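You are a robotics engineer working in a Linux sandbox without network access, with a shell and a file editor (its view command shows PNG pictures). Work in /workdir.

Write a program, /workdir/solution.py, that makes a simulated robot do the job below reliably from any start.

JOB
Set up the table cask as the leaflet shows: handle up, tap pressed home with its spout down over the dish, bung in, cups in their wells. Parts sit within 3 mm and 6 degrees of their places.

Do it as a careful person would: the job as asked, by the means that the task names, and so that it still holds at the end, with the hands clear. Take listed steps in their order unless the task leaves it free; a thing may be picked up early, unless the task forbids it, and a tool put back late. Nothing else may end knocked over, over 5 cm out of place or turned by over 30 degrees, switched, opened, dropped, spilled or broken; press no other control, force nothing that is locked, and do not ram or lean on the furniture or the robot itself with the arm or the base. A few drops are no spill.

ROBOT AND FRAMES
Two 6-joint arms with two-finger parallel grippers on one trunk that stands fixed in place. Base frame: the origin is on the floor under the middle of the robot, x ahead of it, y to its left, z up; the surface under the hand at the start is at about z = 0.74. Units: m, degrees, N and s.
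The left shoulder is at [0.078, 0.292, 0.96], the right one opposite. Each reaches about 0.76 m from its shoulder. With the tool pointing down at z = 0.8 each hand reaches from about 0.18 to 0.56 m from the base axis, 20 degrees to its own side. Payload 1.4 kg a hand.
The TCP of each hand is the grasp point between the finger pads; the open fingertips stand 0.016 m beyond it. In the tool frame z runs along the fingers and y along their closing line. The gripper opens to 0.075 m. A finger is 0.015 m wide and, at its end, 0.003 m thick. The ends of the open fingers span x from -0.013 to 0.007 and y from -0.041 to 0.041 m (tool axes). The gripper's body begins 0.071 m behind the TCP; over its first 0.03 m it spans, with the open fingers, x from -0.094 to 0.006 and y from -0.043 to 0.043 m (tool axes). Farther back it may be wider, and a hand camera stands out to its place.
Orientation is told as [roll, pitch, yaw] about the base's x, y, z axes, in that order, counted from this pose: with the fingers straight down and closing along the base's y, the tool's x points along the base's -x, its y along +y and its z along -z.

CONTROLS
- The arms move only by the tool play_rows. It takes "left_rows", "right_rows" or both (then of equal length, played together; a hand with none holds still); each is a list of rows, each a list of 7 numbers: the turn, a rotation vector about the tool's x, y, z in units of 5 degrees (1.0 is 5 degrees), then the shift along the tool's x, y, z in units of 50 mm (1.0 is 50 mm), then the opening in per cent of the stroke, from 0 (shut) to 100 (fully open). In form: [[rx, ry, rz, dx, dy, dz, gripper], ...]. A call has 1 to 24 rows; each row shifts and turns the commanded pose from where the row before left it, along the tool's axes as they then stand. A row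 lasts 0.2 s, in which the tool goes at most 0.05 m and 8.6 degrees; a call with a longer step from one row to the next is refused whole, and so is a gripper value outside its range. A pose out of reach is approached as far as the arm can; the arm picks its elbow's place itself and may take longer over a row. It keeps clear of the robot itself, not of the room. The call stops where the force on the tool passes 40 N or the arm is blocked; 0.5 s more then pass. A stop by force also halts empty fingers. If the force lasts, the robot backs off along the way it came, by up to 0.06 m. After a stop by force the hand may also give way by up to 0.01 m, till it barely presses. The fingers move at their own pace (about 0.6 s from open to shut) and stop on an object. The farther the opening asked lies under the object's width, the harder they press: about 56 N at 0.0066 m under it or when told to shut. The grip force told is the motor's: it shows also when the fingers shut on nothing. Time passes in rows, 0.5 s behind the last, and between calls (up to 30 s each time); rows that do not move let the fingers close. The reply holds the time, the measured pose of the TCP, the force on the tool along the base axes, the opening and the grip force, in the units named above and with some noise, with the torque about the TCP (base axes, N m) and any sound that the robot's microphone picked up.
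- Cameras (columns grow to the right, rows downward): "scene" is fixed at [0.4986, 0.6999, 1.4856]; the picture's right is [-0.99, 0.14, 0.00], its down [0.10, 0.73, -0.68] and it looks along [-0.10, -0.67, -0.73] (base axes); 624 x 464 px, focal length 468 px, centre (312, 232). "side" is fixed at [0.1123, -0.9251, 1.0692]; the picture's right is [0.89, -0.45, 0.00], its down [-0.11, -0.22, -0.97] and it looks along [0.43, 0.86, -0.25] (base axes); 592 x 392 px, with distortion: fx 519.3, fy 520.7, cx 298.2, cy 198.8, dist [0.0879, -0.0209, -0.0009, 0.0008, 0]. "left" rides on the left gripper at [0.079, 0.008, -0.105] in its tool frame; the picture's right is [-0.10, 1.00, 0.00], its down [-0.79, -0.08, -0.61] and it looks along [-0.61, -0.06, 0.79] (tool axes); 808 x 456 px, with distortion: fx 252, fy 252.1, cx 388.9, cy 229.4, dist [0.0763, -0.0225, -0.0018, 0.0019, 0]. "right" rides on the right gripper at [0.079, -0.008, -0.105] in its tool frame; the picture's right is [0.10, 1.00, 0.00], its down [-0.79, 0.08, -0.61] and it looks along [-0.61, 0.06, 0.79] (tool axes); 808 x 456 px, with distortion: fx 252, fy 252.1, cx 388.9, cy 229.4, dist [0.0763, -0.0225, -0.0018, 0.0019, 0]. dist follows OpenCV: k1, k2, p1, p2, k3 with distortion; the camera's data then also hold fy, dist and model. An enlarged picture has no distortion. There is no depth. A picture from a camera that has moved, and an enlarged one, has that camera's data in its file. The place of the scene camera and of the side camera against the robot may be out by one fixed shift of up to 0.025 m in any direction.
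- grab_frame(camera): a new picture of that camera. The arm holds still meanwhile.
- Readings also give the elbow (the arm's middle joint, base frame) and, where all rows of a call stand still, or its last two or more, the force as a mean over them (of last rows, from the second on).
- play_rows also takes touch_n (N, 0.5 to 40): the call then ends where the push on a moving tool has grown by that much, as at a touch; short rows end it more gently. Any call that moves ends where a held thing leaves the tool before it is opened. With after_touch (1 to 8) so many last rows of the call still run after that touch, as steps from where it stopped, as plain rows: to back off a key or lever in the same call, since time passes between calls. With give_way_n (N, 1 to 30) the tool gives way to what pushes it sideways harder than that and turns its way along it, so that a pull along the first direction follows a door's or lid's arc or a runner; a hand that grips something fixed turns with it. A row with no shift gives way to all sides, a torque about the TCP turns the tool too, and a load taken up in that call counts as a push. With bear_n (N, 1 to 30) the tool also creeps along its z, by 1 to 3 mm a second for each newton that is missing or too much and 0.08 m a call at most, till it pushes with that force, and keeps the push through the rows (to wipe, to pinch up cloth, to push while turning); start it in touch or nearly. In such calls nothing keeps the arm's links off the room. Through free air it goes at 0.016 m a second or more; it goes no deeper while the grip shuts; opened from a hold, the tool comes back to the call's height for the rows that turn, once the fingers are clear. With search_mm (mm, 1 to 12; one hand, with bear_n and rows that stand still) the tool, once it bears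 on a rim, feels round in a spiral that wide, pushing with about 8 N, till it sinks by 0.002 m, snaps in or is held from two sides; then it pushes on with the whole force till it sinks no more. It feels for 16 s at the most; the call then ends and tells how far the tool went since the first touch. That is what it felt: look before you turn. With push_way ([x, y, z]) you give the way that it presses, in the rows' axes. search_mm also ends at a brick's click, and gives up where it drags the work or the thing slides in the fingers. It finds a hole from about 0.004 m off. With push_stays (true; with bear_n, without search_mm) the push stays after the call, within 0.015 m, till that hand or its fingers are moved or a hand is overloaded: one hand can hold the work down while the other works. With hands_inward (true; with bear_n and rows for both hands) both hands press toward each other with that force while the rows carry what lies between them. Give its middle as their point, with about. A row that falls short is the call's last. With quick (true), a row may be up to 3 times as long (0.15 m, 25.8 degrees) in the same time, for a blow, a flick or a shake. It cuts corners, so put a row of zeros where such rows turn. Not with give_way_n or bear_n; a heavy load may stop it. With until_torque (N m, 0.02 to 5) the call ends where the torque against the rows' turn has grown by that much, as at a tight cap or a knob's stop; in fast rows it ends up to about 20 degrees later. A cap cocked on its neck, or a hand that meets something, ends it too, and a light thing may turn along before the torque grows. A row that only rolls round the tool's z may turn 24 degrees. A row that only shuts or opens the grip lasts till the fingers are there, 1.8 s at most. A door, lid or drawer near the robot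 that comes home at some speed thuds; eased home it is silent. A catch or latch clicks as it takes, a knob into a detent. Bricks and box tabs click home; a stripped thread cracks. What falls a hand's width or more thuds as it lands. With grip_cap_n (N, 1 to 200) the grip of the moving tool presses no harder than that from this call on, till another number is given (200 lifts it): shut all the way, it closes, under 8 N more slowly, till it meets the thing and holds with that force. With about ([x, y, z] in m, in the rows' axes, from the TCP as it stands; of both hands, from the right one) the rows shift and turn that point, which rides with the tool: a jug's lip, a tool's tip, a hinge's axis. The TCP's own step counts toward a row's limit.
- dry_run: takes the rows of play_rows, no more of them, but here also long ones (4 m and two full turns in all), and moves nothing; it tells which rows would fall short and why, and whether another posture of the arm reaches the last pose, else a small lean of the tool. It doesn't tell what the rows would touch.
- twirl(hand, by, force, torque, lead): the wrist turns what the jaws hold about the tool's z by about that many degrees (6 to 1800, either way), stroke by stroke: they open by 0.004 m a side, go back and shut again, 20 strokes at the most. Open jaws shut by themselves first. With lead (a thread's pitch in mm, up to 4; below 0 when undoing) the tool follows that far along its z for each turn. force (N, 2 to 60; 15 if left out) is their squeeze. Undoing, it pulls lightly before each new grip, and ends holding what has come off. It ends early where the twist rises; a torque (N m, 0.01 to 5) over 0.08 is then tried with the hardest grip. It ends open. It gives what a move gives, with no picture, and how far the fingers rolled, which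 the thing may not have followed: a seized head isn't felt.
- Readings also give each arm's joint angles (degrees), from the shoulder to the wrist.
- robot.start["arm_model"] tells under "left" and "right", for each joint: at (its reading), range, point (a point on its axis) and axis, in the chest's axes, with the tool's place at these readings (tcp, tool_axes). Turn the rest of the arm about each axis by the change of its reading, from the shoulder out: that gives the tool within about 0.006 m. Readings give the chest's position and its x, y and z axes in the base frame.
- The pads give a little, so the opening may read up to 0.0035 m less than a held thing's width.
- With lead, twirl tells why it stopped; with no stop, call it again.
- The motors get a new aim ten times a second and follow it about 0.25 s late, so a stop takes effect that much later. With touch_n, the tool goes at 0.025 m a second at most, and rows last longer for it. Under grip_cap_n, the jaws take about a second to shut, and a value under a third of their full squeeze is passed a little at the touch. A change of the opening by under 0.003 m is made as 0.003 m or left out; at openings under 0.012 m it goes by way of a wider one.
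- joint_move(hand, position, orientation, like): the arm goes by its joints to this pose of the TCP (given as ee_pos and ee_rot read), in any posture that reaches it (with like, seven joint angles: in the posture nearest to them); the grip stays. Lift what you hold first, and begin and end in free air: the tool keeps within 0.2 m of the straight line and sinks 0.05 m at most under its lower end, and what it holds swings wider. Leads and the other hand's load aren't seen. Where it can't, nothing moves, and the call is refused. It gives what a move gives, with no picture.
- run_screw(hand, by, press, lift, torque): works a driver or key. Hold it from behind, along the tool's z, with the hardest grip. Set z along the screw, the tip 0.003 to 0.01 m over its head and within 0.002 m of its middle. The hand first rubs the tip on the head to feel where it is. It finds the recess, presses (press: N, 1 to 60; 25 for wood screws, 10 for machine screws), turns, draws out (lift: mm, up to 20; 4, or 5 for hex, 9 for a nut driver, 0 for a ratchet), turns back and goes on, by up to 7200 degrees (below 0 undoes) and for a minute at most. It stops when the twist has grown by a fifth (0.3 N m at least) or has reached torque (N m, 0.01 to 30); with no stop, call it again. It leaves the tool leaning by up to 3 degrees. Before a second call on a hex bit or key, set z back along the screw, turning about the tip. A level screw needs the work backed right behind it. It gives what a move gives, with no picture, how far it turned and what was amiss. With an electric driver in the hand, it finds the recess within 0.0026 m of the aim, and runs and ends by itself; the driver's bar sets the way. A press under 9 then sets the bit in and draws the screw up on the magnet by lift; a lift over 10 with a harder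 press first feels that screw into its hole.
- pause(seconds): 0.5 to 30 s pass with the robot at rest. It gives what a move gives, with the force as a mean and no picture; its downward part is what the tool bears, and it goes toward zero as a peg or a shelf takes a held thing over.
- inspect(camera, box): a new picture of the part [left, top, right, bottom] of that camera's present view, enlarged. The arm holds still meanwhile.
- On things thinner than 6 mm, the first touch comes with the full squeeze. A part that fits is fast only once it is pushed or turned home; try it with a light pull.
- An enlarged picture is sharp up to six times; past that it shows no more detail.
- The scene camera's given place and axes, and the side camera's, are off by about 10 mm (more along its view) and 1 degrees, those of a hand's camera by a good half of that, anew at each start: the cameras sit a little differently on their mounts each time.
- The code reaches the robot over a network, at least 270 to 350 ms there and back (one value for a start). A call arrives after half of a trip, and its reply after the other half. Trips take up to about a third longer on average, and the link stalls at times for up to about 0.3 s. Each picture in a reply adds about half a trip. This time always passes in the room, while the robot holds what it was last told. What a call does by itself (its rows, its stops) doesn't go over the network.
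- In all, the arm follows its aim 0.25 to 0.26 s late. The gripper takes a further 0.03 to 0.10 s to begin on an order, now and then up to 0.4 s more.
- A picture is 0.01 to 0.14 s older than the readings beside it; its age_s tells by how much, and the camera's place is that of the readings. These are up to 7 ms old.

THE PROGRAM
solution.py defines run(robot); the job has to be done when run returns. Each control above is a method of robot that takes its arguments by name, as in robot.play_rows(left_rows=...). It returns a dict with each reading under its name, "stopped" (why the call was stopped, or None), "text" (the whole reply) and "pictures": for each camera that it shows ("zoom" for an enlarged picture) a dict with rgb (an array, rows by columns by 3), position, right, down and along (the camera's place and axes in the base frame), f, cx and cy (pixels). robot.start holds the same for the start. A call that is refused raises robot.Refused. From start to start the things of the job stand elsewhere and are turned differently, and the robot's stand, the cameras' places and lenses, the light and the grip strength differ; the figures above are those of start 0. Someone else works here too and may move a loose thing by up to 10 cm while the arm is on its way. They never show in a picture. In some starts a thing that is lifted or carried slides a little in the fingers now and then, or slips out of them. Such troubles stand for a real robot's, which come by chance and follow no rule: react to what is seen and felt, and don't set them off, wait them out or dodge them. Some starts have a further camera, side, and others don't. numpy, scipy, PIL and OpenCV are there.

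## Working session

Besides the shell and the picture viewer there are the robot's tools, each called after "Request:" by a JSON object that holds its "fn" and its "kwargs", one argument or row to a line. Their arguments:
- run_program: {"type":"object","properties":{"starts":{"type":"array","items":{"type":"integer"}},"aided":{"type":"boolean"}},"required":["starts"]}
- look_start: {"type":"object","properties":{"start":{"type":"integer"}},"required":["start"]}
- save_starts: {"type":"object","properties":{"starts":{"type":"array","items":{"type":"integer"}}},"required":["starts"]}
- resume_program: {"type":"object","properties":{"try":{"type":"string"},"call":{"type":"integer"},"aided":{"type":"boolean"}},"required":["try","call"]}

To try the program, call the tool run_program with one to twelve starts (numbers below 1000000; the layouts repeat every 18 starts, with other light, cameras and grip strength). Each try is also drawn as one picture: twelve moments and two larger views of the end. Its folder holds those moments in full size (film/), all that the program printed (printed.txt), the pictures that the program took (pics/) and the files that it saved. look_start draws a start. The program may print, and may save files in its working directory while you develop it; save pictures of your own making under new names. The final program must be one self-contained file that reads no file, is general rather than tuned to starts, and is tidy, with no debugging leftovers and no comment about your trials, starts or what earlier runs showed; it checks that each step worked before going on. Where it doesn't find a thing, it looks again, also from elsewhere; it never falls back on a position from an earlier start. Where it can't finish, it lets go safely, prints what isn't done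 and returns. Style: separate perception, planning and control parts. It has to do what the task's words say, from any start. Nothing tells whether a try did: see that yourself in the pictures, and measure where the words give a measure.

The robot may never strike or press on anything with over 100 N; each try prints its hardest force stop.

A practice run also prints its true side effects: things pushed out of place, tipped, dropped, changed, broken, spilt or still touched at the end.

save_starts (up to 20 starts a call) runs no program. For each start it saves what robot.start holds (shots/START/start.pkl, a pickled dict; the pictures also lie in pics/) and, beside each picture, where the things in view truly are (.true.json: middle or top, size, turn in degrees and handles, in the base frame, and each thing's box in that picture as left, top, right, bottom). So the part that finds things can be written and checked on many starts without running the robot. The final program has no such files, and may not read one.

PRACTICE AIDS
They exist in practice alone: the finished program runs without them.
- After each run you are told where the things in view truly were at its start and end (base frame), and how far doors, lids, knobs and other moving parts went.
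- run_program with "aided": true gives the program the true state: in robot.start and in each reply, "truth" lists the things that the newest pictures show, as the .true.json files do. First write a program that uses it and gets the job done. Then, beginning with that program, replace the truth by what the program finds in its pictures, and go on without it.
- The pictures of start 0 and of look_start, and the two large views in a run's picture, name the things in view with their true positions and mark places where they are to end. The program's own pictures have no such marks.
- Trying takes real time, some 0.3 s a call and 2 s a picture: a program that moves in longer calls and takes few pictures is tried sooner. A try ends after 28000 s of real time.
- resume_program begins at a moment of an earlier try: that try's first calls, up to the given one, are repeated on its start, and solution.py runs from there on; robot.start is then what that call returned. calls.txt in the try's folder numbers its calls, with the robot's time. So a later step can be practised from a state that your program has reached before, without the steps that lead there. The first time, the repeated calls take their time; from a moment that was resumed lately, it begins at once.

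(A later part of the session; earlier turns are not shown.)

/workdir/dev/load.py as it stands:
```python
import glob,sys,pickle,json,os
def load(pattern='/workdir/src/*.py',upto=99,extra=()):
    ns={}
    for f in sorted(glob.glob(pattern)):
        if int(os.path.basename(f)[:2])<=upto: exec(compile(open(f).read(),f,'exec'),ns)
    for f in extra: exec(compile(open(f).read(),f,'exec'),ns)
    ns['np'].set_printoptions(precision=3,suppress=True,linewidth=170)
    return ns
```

```bash
cd /workdir; cat src/20_robot.py | sed -n 1,120p; cat dev/aid.py dev/ed.py dev/plantest.py; grep -n "stands\|rests\|FLAT_TOPS\|_SEAT" src/10_shapes.py
```

```text
# ======================================================================================
# The robot's model
# ======================================================================================

JOINT_AXES = np.array([Z, Y, Y, Y, X, Z])
JOINT_STEPS = np.array([(0, 0, 0), (20, 0, 0), (0, 0, 264), (-60, 0, 245), (0, 0, 74), (0, 0, 0)]) * MM
TOOL_STEP = at(44, 0, 166.3)
JOINT_LOW = np.array([-140, -86, 19, -87, -82, -117]) * DEG
JOINT_HIGH = np.array([140, 116, 173, 87, 82, 117]) * DEG
LINK_MASSES = [(1, 1.24, (0, 0, 0.13)), (2, 0.85, (-0.054, 0, 0.12)), (3, 0.46, (0, 0, 0.054)),
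               (4, 0.35, (0.03, 0, 0)), (5, 0.6, (0, 0, 0.07))]
STIFFNESS = np.array([80, 80, 80, 10, 10, 10])
GRAVITY = -9.81 * Z
STROKE = 75 * MM
FINGERTIP = 15 * MM


def link_frames(q):
    """Frames of the six links and of the tool, from the arm's base; q may be a stack."""
    frames = [np.eye(4)]
    for axis, step, angle in zip(JOINT_AXES, JOINT_STEPS, np.moveaxis(q, -1, 0)):
        frames.append(frames[-1] @ pose(turn(np.multiply.outer(angle, axis)), step))
    return np.stack(frames[1:] + [frames[-1] @ TOOL_STEP], -3)


def joint_angles(tool):
    """Joint angles, elbow up, for a tool pose from the arm's base; NaN where it is too far."""
    R = tool[..., :3, :3]
    wrist = tool[..., :3, 3] - R @ TOOL_STEP[:3, 3]
    heading = np.arctan2(wrist[..., 1], wrist[..., 0])
    M = turn(np.multiply.outer(-heading, Z)) @ R
    pitch = np.arctan2(M[..., 0, 2], M[..., 2, 2]) % (2 * np.pi)
    upper, fore, short = norm(JOINT_STEPS[2:5])
    out = norm(wrist[..., :2]) - JOINT_STEPS[1, 0] - short * np.sin(pitch)
    up = wrist[..., 2] - short * np.cos(pitch)
    cosine = (out ** 2 + up ** 2 - upper ** 2 - fore ** 2) / (2 * upper * fore)
    bend = np.arccos(np.where(abs(cosine) <= 1, cosine, np.nan))
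    shoulder = np.arctan2(out, up) - np.arctan2(fore * np.sin(bend), upper + fore * np.cos(bend))
    elbow = bend + np.arctan2(-JOINT_STEPS[3, 0], JOINT_STEPS[3, 2])
    return np.stack([heading, shoulder, elbow, pitch - shoulder - elbow,
                     -np.arcsin(np.clip(M[..., 1, 2], -1, 1)), np.arctan2(M[..., 1, 0], M[..., 1, 1])], -1)


def jacobian(frames, point):
    """Shift of a point of the hand and turn of the hand for each joint, in the frames' axes."""
    axes = np.einsum('...jab,jb->...ja', frames[..., :6, :3, :3], JOINT_AXES)
    levers = np.asarray(point)[..., None, :] - frames[..., :6, :3, 3]
    return np.swapaxes(np.concatenate([np.cross(axes, levers), axes], -1), -1, -2)


def joint_torques(frames, point, force):
    """Torques that a force on a point of the hand puts on the joints."""
    return np.einsum('...ij,...i->...j', jacobian(frames, point)[..., :3, :], force)


def own_weight(frames):
    torques = 0
    for link, mass, centre in LINK_MASSES:
        point = frames[..., link, :3, :3] @ centre + frames[..., link, :3, 3]
        torques = torques + joint_torques(frames, point, mass * GRAVITY) * (np.arange(6) <= link)
    return torques


# A finger's sections in the tool's frame: z, its x range, its y range beyond half the opening.
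FINGER = np.array([(-66, -94, 7, 4, 24), (-58, -94, 7, 4, 24), (-51.7, -75, 6.7, 3.3, 23.8),
                   (-43.3, -56.5, 6.5, 2.8, 20.7), (-12, -29.3, 6.5, 0.8, 7.5),
                   (5, -14, 6.3, 0, 4.5), (14.9, -4.2, 6.4, 0, 2.7)])
CARRIAGE = box((-94, -48, -87), (7, 48, -58)).blank()


def finger_mesh(opening, sections=FINGER):
    """Both fingers, with a crease along the inner edge that faces the hand's camera."""
    half = opening / 2 / MM
    meshes = []
    for side, crease in ((1, 1), (-1, 2)):
        rings = []
        for z, x0, x1, inner, outer in sections:
            y0, y1 = sorted([side * (half + inner), side * (half + outer)])
            rings.append([(x0, y0, z), (x1, y0, z), (x1, y1, z), (x0, y1, z)])
        meshes.append(loft(rings))
        meshes[-1].crease[crease:-4:4] = True
    return meshes[0] + meshes[1]


def finger_points():
    """Points on the faces of each finger of a shut hand."""
    points = []
    for z in (15, 11, 6, 1, -5, -11, -17, -23, -30, -37, -44, -51, -58):
        x0, x1, inner, outer = (np.interp(z, FINGER[:, 0], column) for column in FINGER.T[1:])
        count = 2 + int((x1 - x0) / (6 + (15 - z) / 20))
        points += [(x, y, z) for x in np.linspace(x0, x1, count) for y in (inner, outer)]
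    return {side: np.array(points) * [MM, side * MM, MM] for side in (1, -1)}


FINGER_POINTS = finger_points()

# Balls (x, y, z, radius) that cover the arm, for each of its frames.
ARM_BALLS = {
    1: [(0, 0, z, 48 if z in (0, 264) else 38) for z in range(0, 265, 44)],
    2: [(-35, 0, 20, 42)] + [(-60, 0, z, 36) for z in range(45, 246, 40)],
    3: [(0, 0, 0, 44), (-57, 0, 74, 40), (-30, 0, 45, 36), (25, 0, 55, 28)],
    4: [(0, 0, 0, 38), (0, 0, 30, 35)],
    6: [(-44, 0, -105, 35), (-88, 0, -100, 22)]
       + [(x, 0, -118, 11) for x in (0, 20, 40, 60)]
       + [(x, y, z, 6) for x, z in ((98.5, -118.5), (90.3, -108), (79, -116.5), (87.3, -127.3)) for y in (-15, 0, 15)]
       + [(x, y, -75, 15) for x in (-84, -58, -30, -4) for y in (-37, -13, 13, 37)],
}
ARM_BALLS = {link: np.array(balls) * MM for link, balls in ARM_BALLS.items()}
BALL_RADII = np.concatenate([balls[:, 3] for balls in ARM_BALLS.values()])
BALL_LINKS = np.array([link for link, balls in ARM_BALLS.items() for _ in balls])
SLAB = box((-90, -450, 790), (170, 450, 856))
TRUNK = Kind('trunk', SLAB, [SLAB, rod((0, 0, 800), (0, 0, 1700), 45, 12)]
             + [rod((60, y, 800), (60, y, 890), 55, 12) for y in (-300, 300)])


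def ball_centres(frames):
    return np.concatenate([apply(frames[..., link, :, :], balls[:, :3])
                           for link, balls in ARM_BALLS.items()], -2)
NAMES={'cask plinth':PLINTH,'cask saddle':SADDLE,'table cask':CASK,'wooden bung':BUNG,'drip dish':DISH,'tasting cup':CUP,'brass tap':TAP,'tap block':BLOCK,'saddle rack':RACK}
np.set_printoptions(precision=3,suppress=True,linewidth=170)
def truth_poses(t):
    k=NAMES[t['name']]; c=np.array(t['centre']); T=shift(c[0],c[1],TABLE_Z)@spin(Z,t['yaw']*DEG)
    if k is SADDLE: return [shift(0,0,0.017)@T]
    if k is CASK: return [T@shift(0,-0.019,0)]
    if k is BUNG and t['tilt']>135: return [T@BUNG.rests[1]]
    if k is BUNG and t['tilt']>45 or k is TAP:
        return [shift(c[0],c[1],TABLE_Z)@spin(Z,a*DEG)@shift(-apply(r,k.middle)*[1,1,0])@r for a in range(0,360,15) for r in (k.rests[:2] if k is TAP else k.rests[2:])]
    return [T]
LEAF={0:(.814,-.176,0),1:(.807,.056,-2),2:(0.799,-0.075,0),3:(.801,-.045,4),4:(.81,.12,0),5:(.804,-.151,3),6:(.805,.262,-1),7:(.80,.093,-3),8:(.809,-.04,0),9:(.805,.109,-3),10:(.812,.105,-1),11:(.796,.133,-1),12:(.766,.236,0),13:(.781,-.026,6),14:(.80,.08,0),15:(.784,.065,-6),16:(.814,.151,-1),17:(.786,.097,-1)}
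def aid_world(world,truth,choose=None,n=None):
    used=set()
    for t in truth:
        if t['name'] not in NAMES: continue
        k=NAMES[t['name']]; thing=[x for x in world.all(k) if x not in used][0]; used.add(thing)
        G=truth_poses(t); thing.put(G[0] if len(G)==1 else choose(thing,G,t),(1,1,0.3),(0.2,0.2,1))
    if not world.one(RACK).known:
        a,b=[s.T for s in world.all(SADDLE)]; T=a.copy(); T[:3,3]=(a[:3,3]+b[:3,3])/2; T[2,3]=TABLE_Z; world.one(RACK).put(T,(1,1,.3),(.2,.2,1))
    for s in world.all(SADDLE): s.set_on(world.one(RACK))
    x,y,a=LEAF[n or 0]; world.one(LEAFLET).put(shift(x,y,TABLE_Z)@spin(Z,a*DEG)@shift(-0.095,0,0),5,1)
def load_start(n):
    import pickle,json,glob
    st=pickle.load(open(f'/workdir/shots/{n}/start.pkl','rb')); truth={}
    for f in glob.glob(f'/workdir/shots/{n}/pics/*.true.json'):
        for t in json.load(open(f))['things']: truth[(t['name'],tuple(t['centre']))]=t
    return st,list(truth.values())
_aid=aid_world
def aid_world(world,truth,choose=None,n=None):
    _aid(world,truth,choose,n); t=world.one(TAP)
    if t.known: t.put(shift(0,0,TABLE_Z+9*MM-t.T[2,3])@t.T,1,1)

def load_dump(run,name):
    import pickle,re
    n=int(re.search(r'start(\d+)',run).group(1)); st=pickle.load(open(f'/workdir/shots/{n%18}/start.pkl','rb')); d=pickle.load(open(f'/workdir/runs/{run}/{name}.pkl','rb'))
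    if 'start' in d: st={**d['start'],'pictures':{k:{**p,'rgb':np.zeros(p['rgb'],np.uint8)} for k,p in d['start']['pictures'].items()}}
    st=dict(st); pics=dict(st['pictures'])
    side=len(d['f'][1])>27
    if side: pics['side']=pics.get('side',pics['scene'])
    else: pics.pop('side',None)
    st['pictures']=pics; w=World(st); w.filter.restore(d['f'])
    for t,(b,k) in zip(w.things,d['things']):
        t.known=k; t.base=None if b is None else (w.limbs if b[0]=='L' else w.things)[b[1]]
        if t.limb: t.limb.held=t
    for l,v in zip(w.limbs,d['limbs']): l.aim,l.reading,l.torques,l.opening=v
    return w,d
def sub(f,a,b):
    f='/workdir/'+f; s=open(f).read(); assert s.count(a)==1,(f,s.count(a),a); open(f,'w').write(s.replace(a,b))
def cut(f,a,b,new):
    "replace from the start of a up to the start of b (or the end of the file)"
    f='/workdir/'+f; s=open(f).read(); assert s.count(a)==1,(f,s.count(a),a); i=s.index(a); j=s.index(b,i) if b else len(s); open(f,'w').write(s[:i]+new+s[j:])
import sys,time; sys.path.insert(0,'/workdir/dev')
from load import *
globals().update(load(upto=69,extra=['/workdir/dev/aid.py']))
rng=np.random.default_rng(1)
def setq(l,q): l.torques=own_weight(link_frames(q)); l.aim=l.reading=q-l.error(l.torques)
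full=sys.argv[1]=='full'
for n in map(int,sys.argv[2:]):
    st,tr=load_start(n); w=World(st); aid_world(w,tr,lambda th,G,t:(th.kind is TAP and [pickle.load(open(f'/workdir/shots/{n}/tap.pkl','rb'))] or [None])[0] if th.kind is TAP and n not in (12,16) else G[rng.integers(len(G))],n); P=Planner(w); TW=Towing(w,P); seats=leaflet_steps(w)
    for l in w.limbs: setq(l,P.park(l))
    out=f'== {n}'
    for base,mk in ((w.one(PLINTH),lambda:TW.plinth_tasks(seats,seats)),(w.one(RACK),TW.rack_tasks)):
        t=time.time(); tasks=mk(); a=[TW.strain(base,base.T,k) for k in tasks]; r=TW.plan(base,base.T,tasks)
        f=lambda a:' '.join(f'{x:.0f}' for x in a)
        out+=f' | {base.kind.name[:6]} [{f(a)}]'
        if r:
            h,m=r; T=m.goal@inverse(h.T)@base.T; d=T[:2,3]-base.T[:2,3]; out+=f' tow {(d/MM).round()} {yaw_of(inverse(base.T)@T)/DEG:.0f} {m.limb.name[0]} c{m.cost:.0f} w{m.width/MM:.0f} crowd {TW.crowding(base,T):.0f}'; base.put(T,1,1)
            out+=f' -> [{f([TW.strain(base,base.T,k) for k in tasks])}]'
        out+=f' {time.time()-t:.0f}s'
    print(out,flush=True)
    if not full: continue
    out='    '; used=set()
    for th in P.shut_in(seats):
        t=time.time(); m=P.move_aside(th); out+=f' FETCH {th.kind.name} '+('NONE' if m is None else f'{m.limb.name[0]}{m.cost:.0f} w{m.width/MM:.0f} {m.goal[:2,3].round(2)}')+f'({time.time()-t:.0f}s)'
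        if m: th.put(m.goal,1,1)
    for seat in seats:
        t=time.time(); thing=min([x for x in w.all(seat.kind) if x not in used],key=lambda x:x.T[0,3] if seat.kind is SADDLE else norm(x.middle-seat.T[:3,3])); used.add(thing)
        m=P.next_move(thing,seat); out+=f' {thing.kind.name[:3]}:'+('NONE' if m is None else f"{m.limb.name[0]}{''.join('A' if s.giver else 'T' for s in m.via)}{m.cost:.0f}")+f'({time.time()-t:.0f}s)'
        thing.mount(seat.base,seat.place,1,1)
    print(out,flush=True)
10:    pieces are meshes whose hulls make up the solid. rests are the poses in which the thing can
11:    lie on a level face at height zero, and stands those in which it may be put down. copies is how
15:    def __init__(self, name, mesh, pieces=None, rests=(np.eye(4),), stands=None, copies=1, mass=0.0):
17:        self.rests, self.stands = rests, stands or rests
83:    rests = [np.eye(4)] + [shift(0, 0, 52 * MM) @ pose(swing(up, Z)) for up in (Y, X - Y / 3, -X - Y / 3)]
84:    return Kind('cask', mesh, pieces, rests, rests[:1], mass=0.3)
103:    rests = [lying(mesh, up) for up in (Z, -Z, side)]
104:    return Kind(name, mesh, pieces or [lathe(profile, 16)], rests, rests[:1], 24, mass)
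127:FLAT_TOPS = {PLINTH: PLINTH_TOP * MM, RACK: RACK_TOP * MM, BLOCK: BLOCK_TOP * MM}
134:RACK_SEATS = [at(*slot, RACK_TOP) for slot in RACK_SLOTS]
135:SADDLE_SEATS = [at(*slot, PLINTH_TOP) for slot in SLOTS]
136:DISH_SEAT = at(*DISH_WELL, PLINTH_TOP - WELL_DEPTH)
137:CUP_SEATS = [at(*well, PLINTH_TOP - WELL_DEPTH) for well in CUP_WELLS]
138:CASK_SEAT = at(0, 105, PLINTH_TOP + 100) @ spin(X, 90 * DEG)
139:TAP_SEAT = at(0, -20, 152)
140:BUNG_SEAT = at(0, 52, 32) @ spin(X, -90 * DEG)
```

```bash
cd /workdir; grep -v "mark 0\|identify\|track" runs/020_start3/log.txt | awk '/FILL tap/{f=1} f' | head -50 | cut -c1-170
```

```text
 341    775 FILL tap [ 0.494 -0.081  0.844]
 341    775   plan ('left', 'AA', np.float64(42.9), 4, array([16., 27., 28.]), array([-0.7, -0.7, -0. ])) 21s
 358    825   picked 4.0 [ 0.5  0.1 -0.3 -0.   0.1  0.2]
 358    825   plan ('left', 'TA', np.float64(38.5), 6, array([16., 27., 28.]), array([-0.7, -0.7, -0. ])) 19s
 370    862   put down tap table [ 0.2 -2.1  3.1 -0.2  0.2 -0.2]
 370    862   plan ('left', 'TA', np.float64(38.8), 4, array([16., 27., 28.]), array([-0.7, -0.7, -0. ])) 14s
 384    894   picked 4.0 [ 0.   0.  -0.8 -0.1  0.7  0.2]
 384    894   plan ('left', 'AA', np.float64(41.1), 6, array([16., 27., 28.]), array([-0.7, -0.7, -0. ])) 24s
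 387    920   put down tap air [ 1.4 -2.6  2.3 -0.3 -0.   0.1]
 387    920   plan ('left', 'TA', np.float64(38.4), 6, array([16., 27., 28.]), array([-0.7, -0.7, -0. ])) 7s
 400    949   put down tap table [-0.   0.2 -1.5 -0.   0.6  0.8]
 400    949   plan ('left', 'A', np.float64(29.8), 18, array([ 9.,  2., 14.]), array([-0.9, -0.2, -0.3])) 11s
 414    980   picked 16.6 [-1.2  0.1 -0.1  0.7  4.1 -0.1]
 414    980   plan ('left', 'A', np.float64(24.7), 19, array([ 9.,  2., 13.]), array([-1. , -0.2, -0.2])) 1s
 418    988   put down tap air [-0.7  1.  -0.5 -0.1 -0.4 -0.3]
 418    988   plan ('right', '', np.float64(16.6), 18, array([-0.,  2., 43.]), array([ 0. , -0.3, -1. ])) 1s
 441   1048   picked 16.6 [-1.7 -0.   1.5 -0.3  0.1  1.6]
 441   1048   => 208.9 mm 124.4 deg [-162.9   98.1   96.    13.5   54.5  111. ]
 441   1048 off tap [-162.9   98.1   96.    13.5   54.5  111. ]
 441   1048 FILL tap [ 0.494 -0.081  0.844]
 441   1048   plan ('right', '', np.float64(14.2), 19, array([ 0.,  3., 41.]), array([-0. , -0.3, -1. ])) 1s
 471   1132     line_up J3 5 rocks 0.23 seen 1.36
 474   1139     line_up J3 1 rocks 0.06 seen 0.42
 477   1148 STOPPED stopped in row 13 (left hand): the arm was blocked; the commanded pose is now the measured one
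 479   1148     pushed [ 0.3  0.7  5.7 -0.  -0.1 -1. ] F [0.7, 0.1, 0.5]  cask [ 0.3 -0.8  0.9 -0.3 -0.2  0.1] sad [-0.0, -0.1] Fh [0.3, -0.9, 0.2]
 480   1154 STOPPED stopped in row 15 (left hand): the arm was blocked; the commanded pose is now the measured one
 482   1154     pushed [ 0.4  0.4  2.3 -0.3  0.  -0.6] F [0.2, -0.3, 0.2]  cask [ 0.6 -0.8  1.2 -0.3 -0.3  0.2] sad [-0.1, -0.1] Fh [3.1, -0.4, 2.0]
 483   1160 STOPPED stopped in row 16 (left hand): the arm was blocked; the commanded pose is now the measured one
 485   1160     pushed [ 0.3  0.2  1.4 -0.6  0.2 -0.4] F [-0.2, 0.1, -1.1]  cask [ 0.3 -0.4  1.2 -0.1 -0.3  0.3] sad [-0.1, -0.1] Fh [2.7, -2.1, 3.2]
 486   1164 STOPPED stopped in row 9 (left hand): the arm was blocked; the commanded pose is now the measured one
 488   1164     pushed [ 0.   0.2  1.6 -1.3 -0.  -0.3] F [-0.9, -0.5, 0.0]  cask [-0.3  1.   1.5  0.6 -0.   0.5] sad [-0.2, -0.1] Fh [4.7, -1.9, 5.2]
 489   1168 STOPPED stopped in row 9 (left hand): the arm was blocked; the commanded pose is now the measured one
 491   1168     pushed [ 0.3  0.2  1.5 -1.4 -0.3 -0.4] F [-0.8, 0.1, 0.8]  cask [-0.5  1.3  1.3  0.8  0.1  0.5] sad [-0.2, -0.1] Fh [5.3, -3.0, 6.4]
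 492   1172 STOPPED stopped in row 9 (left hand): the arm was blocked; the commanded pose is now the measured one
 494   1172     pushed [ 0.3  0.2  1.6 -1.5 -0.4 -0. ] F [-0.9, -0.5, 0.2]  cask [-0.9  1.7  1.   1.   0.3  0.4] sad [-0.2, -0.1] Fh [3.8, -1.8, 3.4]
 495   1176 STOPPED stopped in row 9 (left hand): the arm was blocked; the commanded pose is now the measured one
 497   1176     pushed [ 0.4  0.1  1.6 -1.8 -0.8 -0.1] F [-0.6, -0.7, 0.9]  cask [-1.7  2.6  0.7  1.5  0.7  0.6] sad [-0.1, -0.1] Fh [5.1, -2.0, 6.1]
 498   1180 STOPPED stopped in row 9 (left hand): the arm was blocked; the commanded pose is now the measured one
 500   1180     pushed [ 0.3  0.2  1.5 -1.6 -0.8 -0.2] F [-1.5, 0.1, 0.2]  cask [-2.6  3.3 -0.6  1.9  1.2  0.8] sad [-0.0, -0.1] Fh [3.8, -1.6, 6.0]
 501   1185 STOPPED stopped in row 9 (left hand): the arm was blocked; the commanded pose is now the measured one
 503   1185     pushed [ 0.3  0.   1.8 -1.6 -0.8 -0.3] F [-2.0, 0.7, -0.2]  cask [-3.2  4.1 -2.   2.4  1.6  1.1] sad [1.9, -0.1] Fh [1.4, -0.4, 2.8]
 504   1189 STOPPED stopped in row 9 (left hand): the arm was blocked; the commanded pose is now the measured one
 506   1189     pushed [ 0.5  0.2  1.7 -1.9 -1.1 -0.7] F [-0.6, 0.0, 0.0]  cask [-4.1  5.2 -3.2  3.   2.1  1.4] sad [2.3, -0.1] Fh [3.3, -1.7, 7.6]
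 507   1193 STOPPED stopped in row 9 (left hand): the arm was blocked; the commanded pose is now the measured one
 509   1193     pushed [ 0.8  0.2  1.6 -1.3 -0.7 -1.2] F [-0.4, -0.1, -0.2]  cask [-4.8  4.9 -5.6  2.8  2.4  1.9] sad [4.4, -0.1] Fh [1.1, -0.2, 0.9]
 510   1198 STOPPED stopped in row 8 (left hand): the arm was blocked; the commanded pose is now the measured one
 512   1198     pushed [ 0.6  0.2  1.7 -1.5 -0.9 -1.1] F [-0.8, -0.3, -0.6]  cask [-5.8  5.6 -6.4  3.3  2.9  2.6] sad [4.6, -0.1] Fh [2.8, -0.5, 3.2]
 513   1202 STOPPED stopped in row 9 (left hand): the arm was blocked; the commanded pose is now the measured one
 515   1202     pushed [ 0.7  0.1  1.7 -2.1 -0.8 -1. ] F [-0.3, -0.1, -1.4]  cask [-6.9  6.3 -8.2  3.7  3.4  3. ] sad [4.9, -0.1] Fh [3.0, -1.4, 3.4]
 516   1206 STOPPED stopped in row 9 (left hand): the arm was blocked; the commanded pose is now the measured one
```

```bash
cd /workdir; grep -v "mark 0\|identify\|line_up\|pushed" runs/020_start2/log.txt | awk '/FILL cask/{f=1} f' | cut -c1-175 | sed 's/np.float64//g; s/array//g' | awk '!/STOPPED stopped in row [0-9]+ \(left hand\): the arm was blocked/ || n++<3' | head -95
```

```text
 215    412 FILL cask [ 0.578 -0.001  0.864]
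 215    412   plan ('right', 'T', (18.7), 24, ([  3., -10., 152.]), ([-0.2, -0.9, -0.3])) 13s
 225    453     track cask main 0.97 ['right'] [ 1.2  3.9 -0.   0.1 -0.  -0.1]
 232    462     track cask main 0.94 ['scene', 'side', 'right'] [ -6.3 -12.2  -0.7  -3.5   0.9   6.7]
 232    462   picked 21.8 [-1.9  1.1 -0.2  6.6  3.5  1.9]
 232    462   plan ('right', 'T', (9.8), 24, ([  4., -11., 154.]), ([-0.3, -0.9, -0.4])) 2s
 234    474     lag right [ 0.4 -0.2 -0.2 -5.2 -1.4 -0.8] [ 63.  31. 102. -20. -23.  -8.]
 237    474     track cask main 0.95 ['scene', 'side', 'right'] [ -0.3   2.9 -10.4  -0.3   0.6   0.4]
 237    474 TROUBLE the cask has slid in the fingers @ ['fill', 'put_down', 'check_grip']
 241    479 FILL cask [ 0.578 -0.     0.864]
 241    479   plan ('right', 'T', (9.6), 24, ([  4., -12., 157.]), ([-0.3, -0.9, -0.4])) 8s
 242    491 STOPPED stopped in row 8 (right hand): the arm was blocked; the commanded pose is now the measured one
 242    491 TROUBLE stopped in row 8 (right hand): the arm was blocked; the commanded pose is now the measured one @ ['travel', 'follow', 'play']
 246    493     track cask main 0.96 ['scene', 'side', 'right'] [-3.1 -7.1 -2.3 -2.6  1.3  0.3]
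 246    493 FILL cask [ 0.578 -0.     0.864]
 246    493   plan ('right', 'T', (10.9), 24, ([  3., -12., 159.]), ([-0.3, -0.8, -0.4])) 8s
 258    522   put down cask table [-9.5  0.5  0.6 -0.2 -0.  -0.8]
 258    522   plan ('left', '', (4.1), 16, ([ 0., 79., 86.]), ([-0. , -0.2, -1. ])) 2s
 260    537     lag right [ 1.5 -0.1 -5.   4.   2.7  1.4] [-77. -17. 105.  75.  -2.   0.]
 278    578     track cask main 0.87 ['scene', 'side', 'left'] [  4.3  23.1 -19.2  15.1  -0.5   1.9]
 278    578   picked 15.6 [-1.5  0.5 -0.5 -0.6 15.1  2.5]
 278    578   plan ('left', '', (1.8), 18, ([-1., 81., 87.]), ([-0. , -0.4, -0.9])) 1s
 279    584     lag right [ 2.4  0.8 -6.5  3.8  2.6  1.4] [-77. -16. 105.  75.  -2.   0.]
 284    593     track cask main 0.92 ['scene', 'side', 'left'] [ 4.8  2.9 -3.7  2.2 -0.4  3.1]
 284    593 TROUBLE the cask has slid in the fingers @ ['run', 'approach', 'check_grip']
 288    597 FILL cask [ 0.578 -0.     0.864]
 288    597   plan ('left', '', (1.8), 18, ([-0., 82., 87.]), ([-0. , -0.4, -0.9])) 1s
 289    602     lag right [ 2.3  0.7 -6.5  3.8  2.6  1.3] [-77. -16. 105.  75.  -2.   0.]
 290    605     lag left [ 0.1  0.8 -4.3 -1.2 -2.8 -1. ] [-47.  24.  94.   8. -43. -21.]
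 312    648   => 0.3 mm 0.3 deg [ 0.  -0.1  0.3 -0.1  0.   0.3]
 312    648 FILL tap [ 0.426 -0.002  0.844]
 312    648   plan ('left', 'AAA', (46.0), 4, ([13., 29., 28.]), ([-0.5, -0.9,  0. ])) 18s
 313    670     lag right [ 2.4 -0.1 -6.7  3.8  2.6  1.2] [-77. -16. 105.  75.  -2.   0.]
 331    710   picked 3.9 [-3.   0.   0.2 -0.2 -1.8 -0.2]
 331    710   plan ('left', 'TA', (32.4), 6, ([15., 27., 28.]), ([-0.4, -0.9, -0. ])) 10s
 332    724     lag right [ 2.5  0.  -6.7  3.8  2.6  1.3] [-77. -16. 105.  75.  -2.   0.]
 344    745   put down tap table [ 0.2  0.  -2.  -0.6  0.2  0.4]
 344    745   plan ('left', 'A', (27.4), 4, ([16., 27., 28.]), ([-0.7, -0.7,  0. ])) 6s
 345    755     lag right [ 2.6  0.6 -6.7  3.9  2.5  1.3] [-77. -16. 105.  75.  -2.   0.]
 359    783   picked 3.9 [-1.4  0.1 -0.5  0.4 -0.3 -0.3]
 359    783   plan ('left', 'TA', (35.9), 6, ([15., 28., 28.]), ([-0.7, -0.7, -0. ])) 13s
 360    798     lag right [ 2.5  0.4 -6.4  3.8  2.5  1.3] [-77. -16. 104.  75.  -2.   0.]
 370    817   put down tap table [ 0.1 -0.8 -0.3 -0.   0.3 -0.9]
 370    817   plan ('right', 'A', (31.4), 18, ([6., 1., 6.]), ([-0.7, -0.1,  0.7])) 6s
 386    876 TROUBLE the jaws missed the tap @ ['fill', 'pick', 'grasp']
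 389    884 FILL tap [ 0.426 -0.002  0.844]
 389    884   plan ('left', 'A', (27.9), 4, ([16., 27., 28.]), ([-0.7, -0.7,  0. ])) 7s
 392    904     lag right [ 1.3 -0.5 -4.7  4.   2.4  1.4] [-77. -17. 105.  75.  -3.   0.]
 397    914     track tap main 0 ['side', 'left'] [ 0.  0. -0.  0.  0.  0.]
 399    914     track tap main 0 ['side', 'left'] [ 0.  0. -0.  0.  0.  0.]
 399    914 TROUBLE the tap is not where it was @ ['pick', 'grasp', 'see']
 410    914 FILL tap [ 0.426 -0.002  0.844]
 410    914   plan ('left', 'A', (29.0), 4, ([16., 27., 28.]), ([-0.7, -0.7,  0. ])) 6s
 411    938     lag right [ 2.4  0.7 -6.7  4.   2.9  1.3] [-77. -17. 106.  75.  -2.   0.]
 426    966   picked 3.9 [ 0.5 -0.   0.2 -0.4 -2.4  0.2]
 426    966   plan ('left', 'A', (25.1), 6, ([16., 26., 28.]), ([-0.7, -0.7,  0. ])) 11s
 427    976     lag right [ 2.1  0.6 -6.4  3.9  2.7  1.2] [-76. -17. 106.  75.  -2.   0.]
 431    985   put down tap air [-3.9  5.3 -0.7  0.3 -0.3 -1.6]
 431    985   plan ('right', '', (16.9), 18, ([ 0.,  0., 43.]), ([-0. , -0.2, -1. ])) 1s
 452   1041   picked 16.6 [ 0.6  0.2 -0.7  1.2 -0.7 -0.7]
 452   1041   plan ('right', '', (9.1), 19, ([-0.,  0., 44.]), ([-0. , -0.1, -1. ])) 1s
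 454   1054     lag right [ 1.6 -0.4 -5.2  2.7  2.9  1.5] [-77. -16. 104.  77.  -1.  -0.]
 523   1235 STOPPED stopped in row 12 (left hand): the arm was blocked; the commanded pose is now the measured one
 527   1242 STOPPED stopped in row 15 (left hand): the arm was blocked; the commanded pose is now the measured one
 531   1249 STOPPED stopped in row 16 (left hand): the arm was blocked; the commanded pose is now the measured one
 700   1532     track cask main 0.95 ['scene', 'side', 'left', 'right'] [ 6.3 -3.5 -1.9 -1.8 -4.   0.6]
 703   1532   => 2.1 mm 4.2 deg [ 0.4 -0.   1.9  4.  -0.4 -1.3]
 703   1532 FILL saddle [ 0.55  -0.     0.764]
 703   1532   plan None 0s
 703   1532 TROUBLE no way to bring the saddle @ ['attempt', 'fill']
 703   1532 FILL saddle [ 0.55  -0.     0.764]
 703   1532   plan None 0s
 703   1532 TROUBLE no way to bring the saddle @ ['attempt', 'fill']
 703   1532 FILL saddle [ 0.55  -0.     0.764]
 703   1532   plan None 0s
 703   1532 TROUBLE no way to bring the saddle @ ['attempt', 'fill']
 703   1532 FILL saddle [ 0.55  -0.     0.764]
 703   1532   plan None 0s
 703   1532 TROUBLE no way to bring the saddle @ ['attempt', 'fill']
 703   1532 FILL saddle [ 0.55  -0.     0.764]
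 703   1532   plan None 0s
 703   1532 TROUBLE no way to bring the saddle @ ['attempt', 'fill']
 703   1532 FILL saddle [ 0.55  -0.     0.764]
 703   1532   plan None 0s
 703   1532 TROUBLE no way to bring the saddle @ ['attempt', 'fill']
 703   1532 FILL saddle [ 0.55  -0.     0.764]
 703   1532   plan None 0s
 703   1532 TROUBLE no way to bring the saddle @ ['attempt', 'fill']
 703   1532 FILL saddle [ 0.55  -0.     0.764]
 703   1532   plan None 0s
 703   1532 TROUBLE no way to bring the saddle @ ['attempt', 'fill']
 703   1532 FILL saddle [ 0.55  -0.     0.764]
 703   1532   plan None 0s
 703   1532 TROUBLE no way to bring the saddle @ ['attempt', 'fill']
 703   1532 FILL saddle [ 0.55  -0.     0.764]
```

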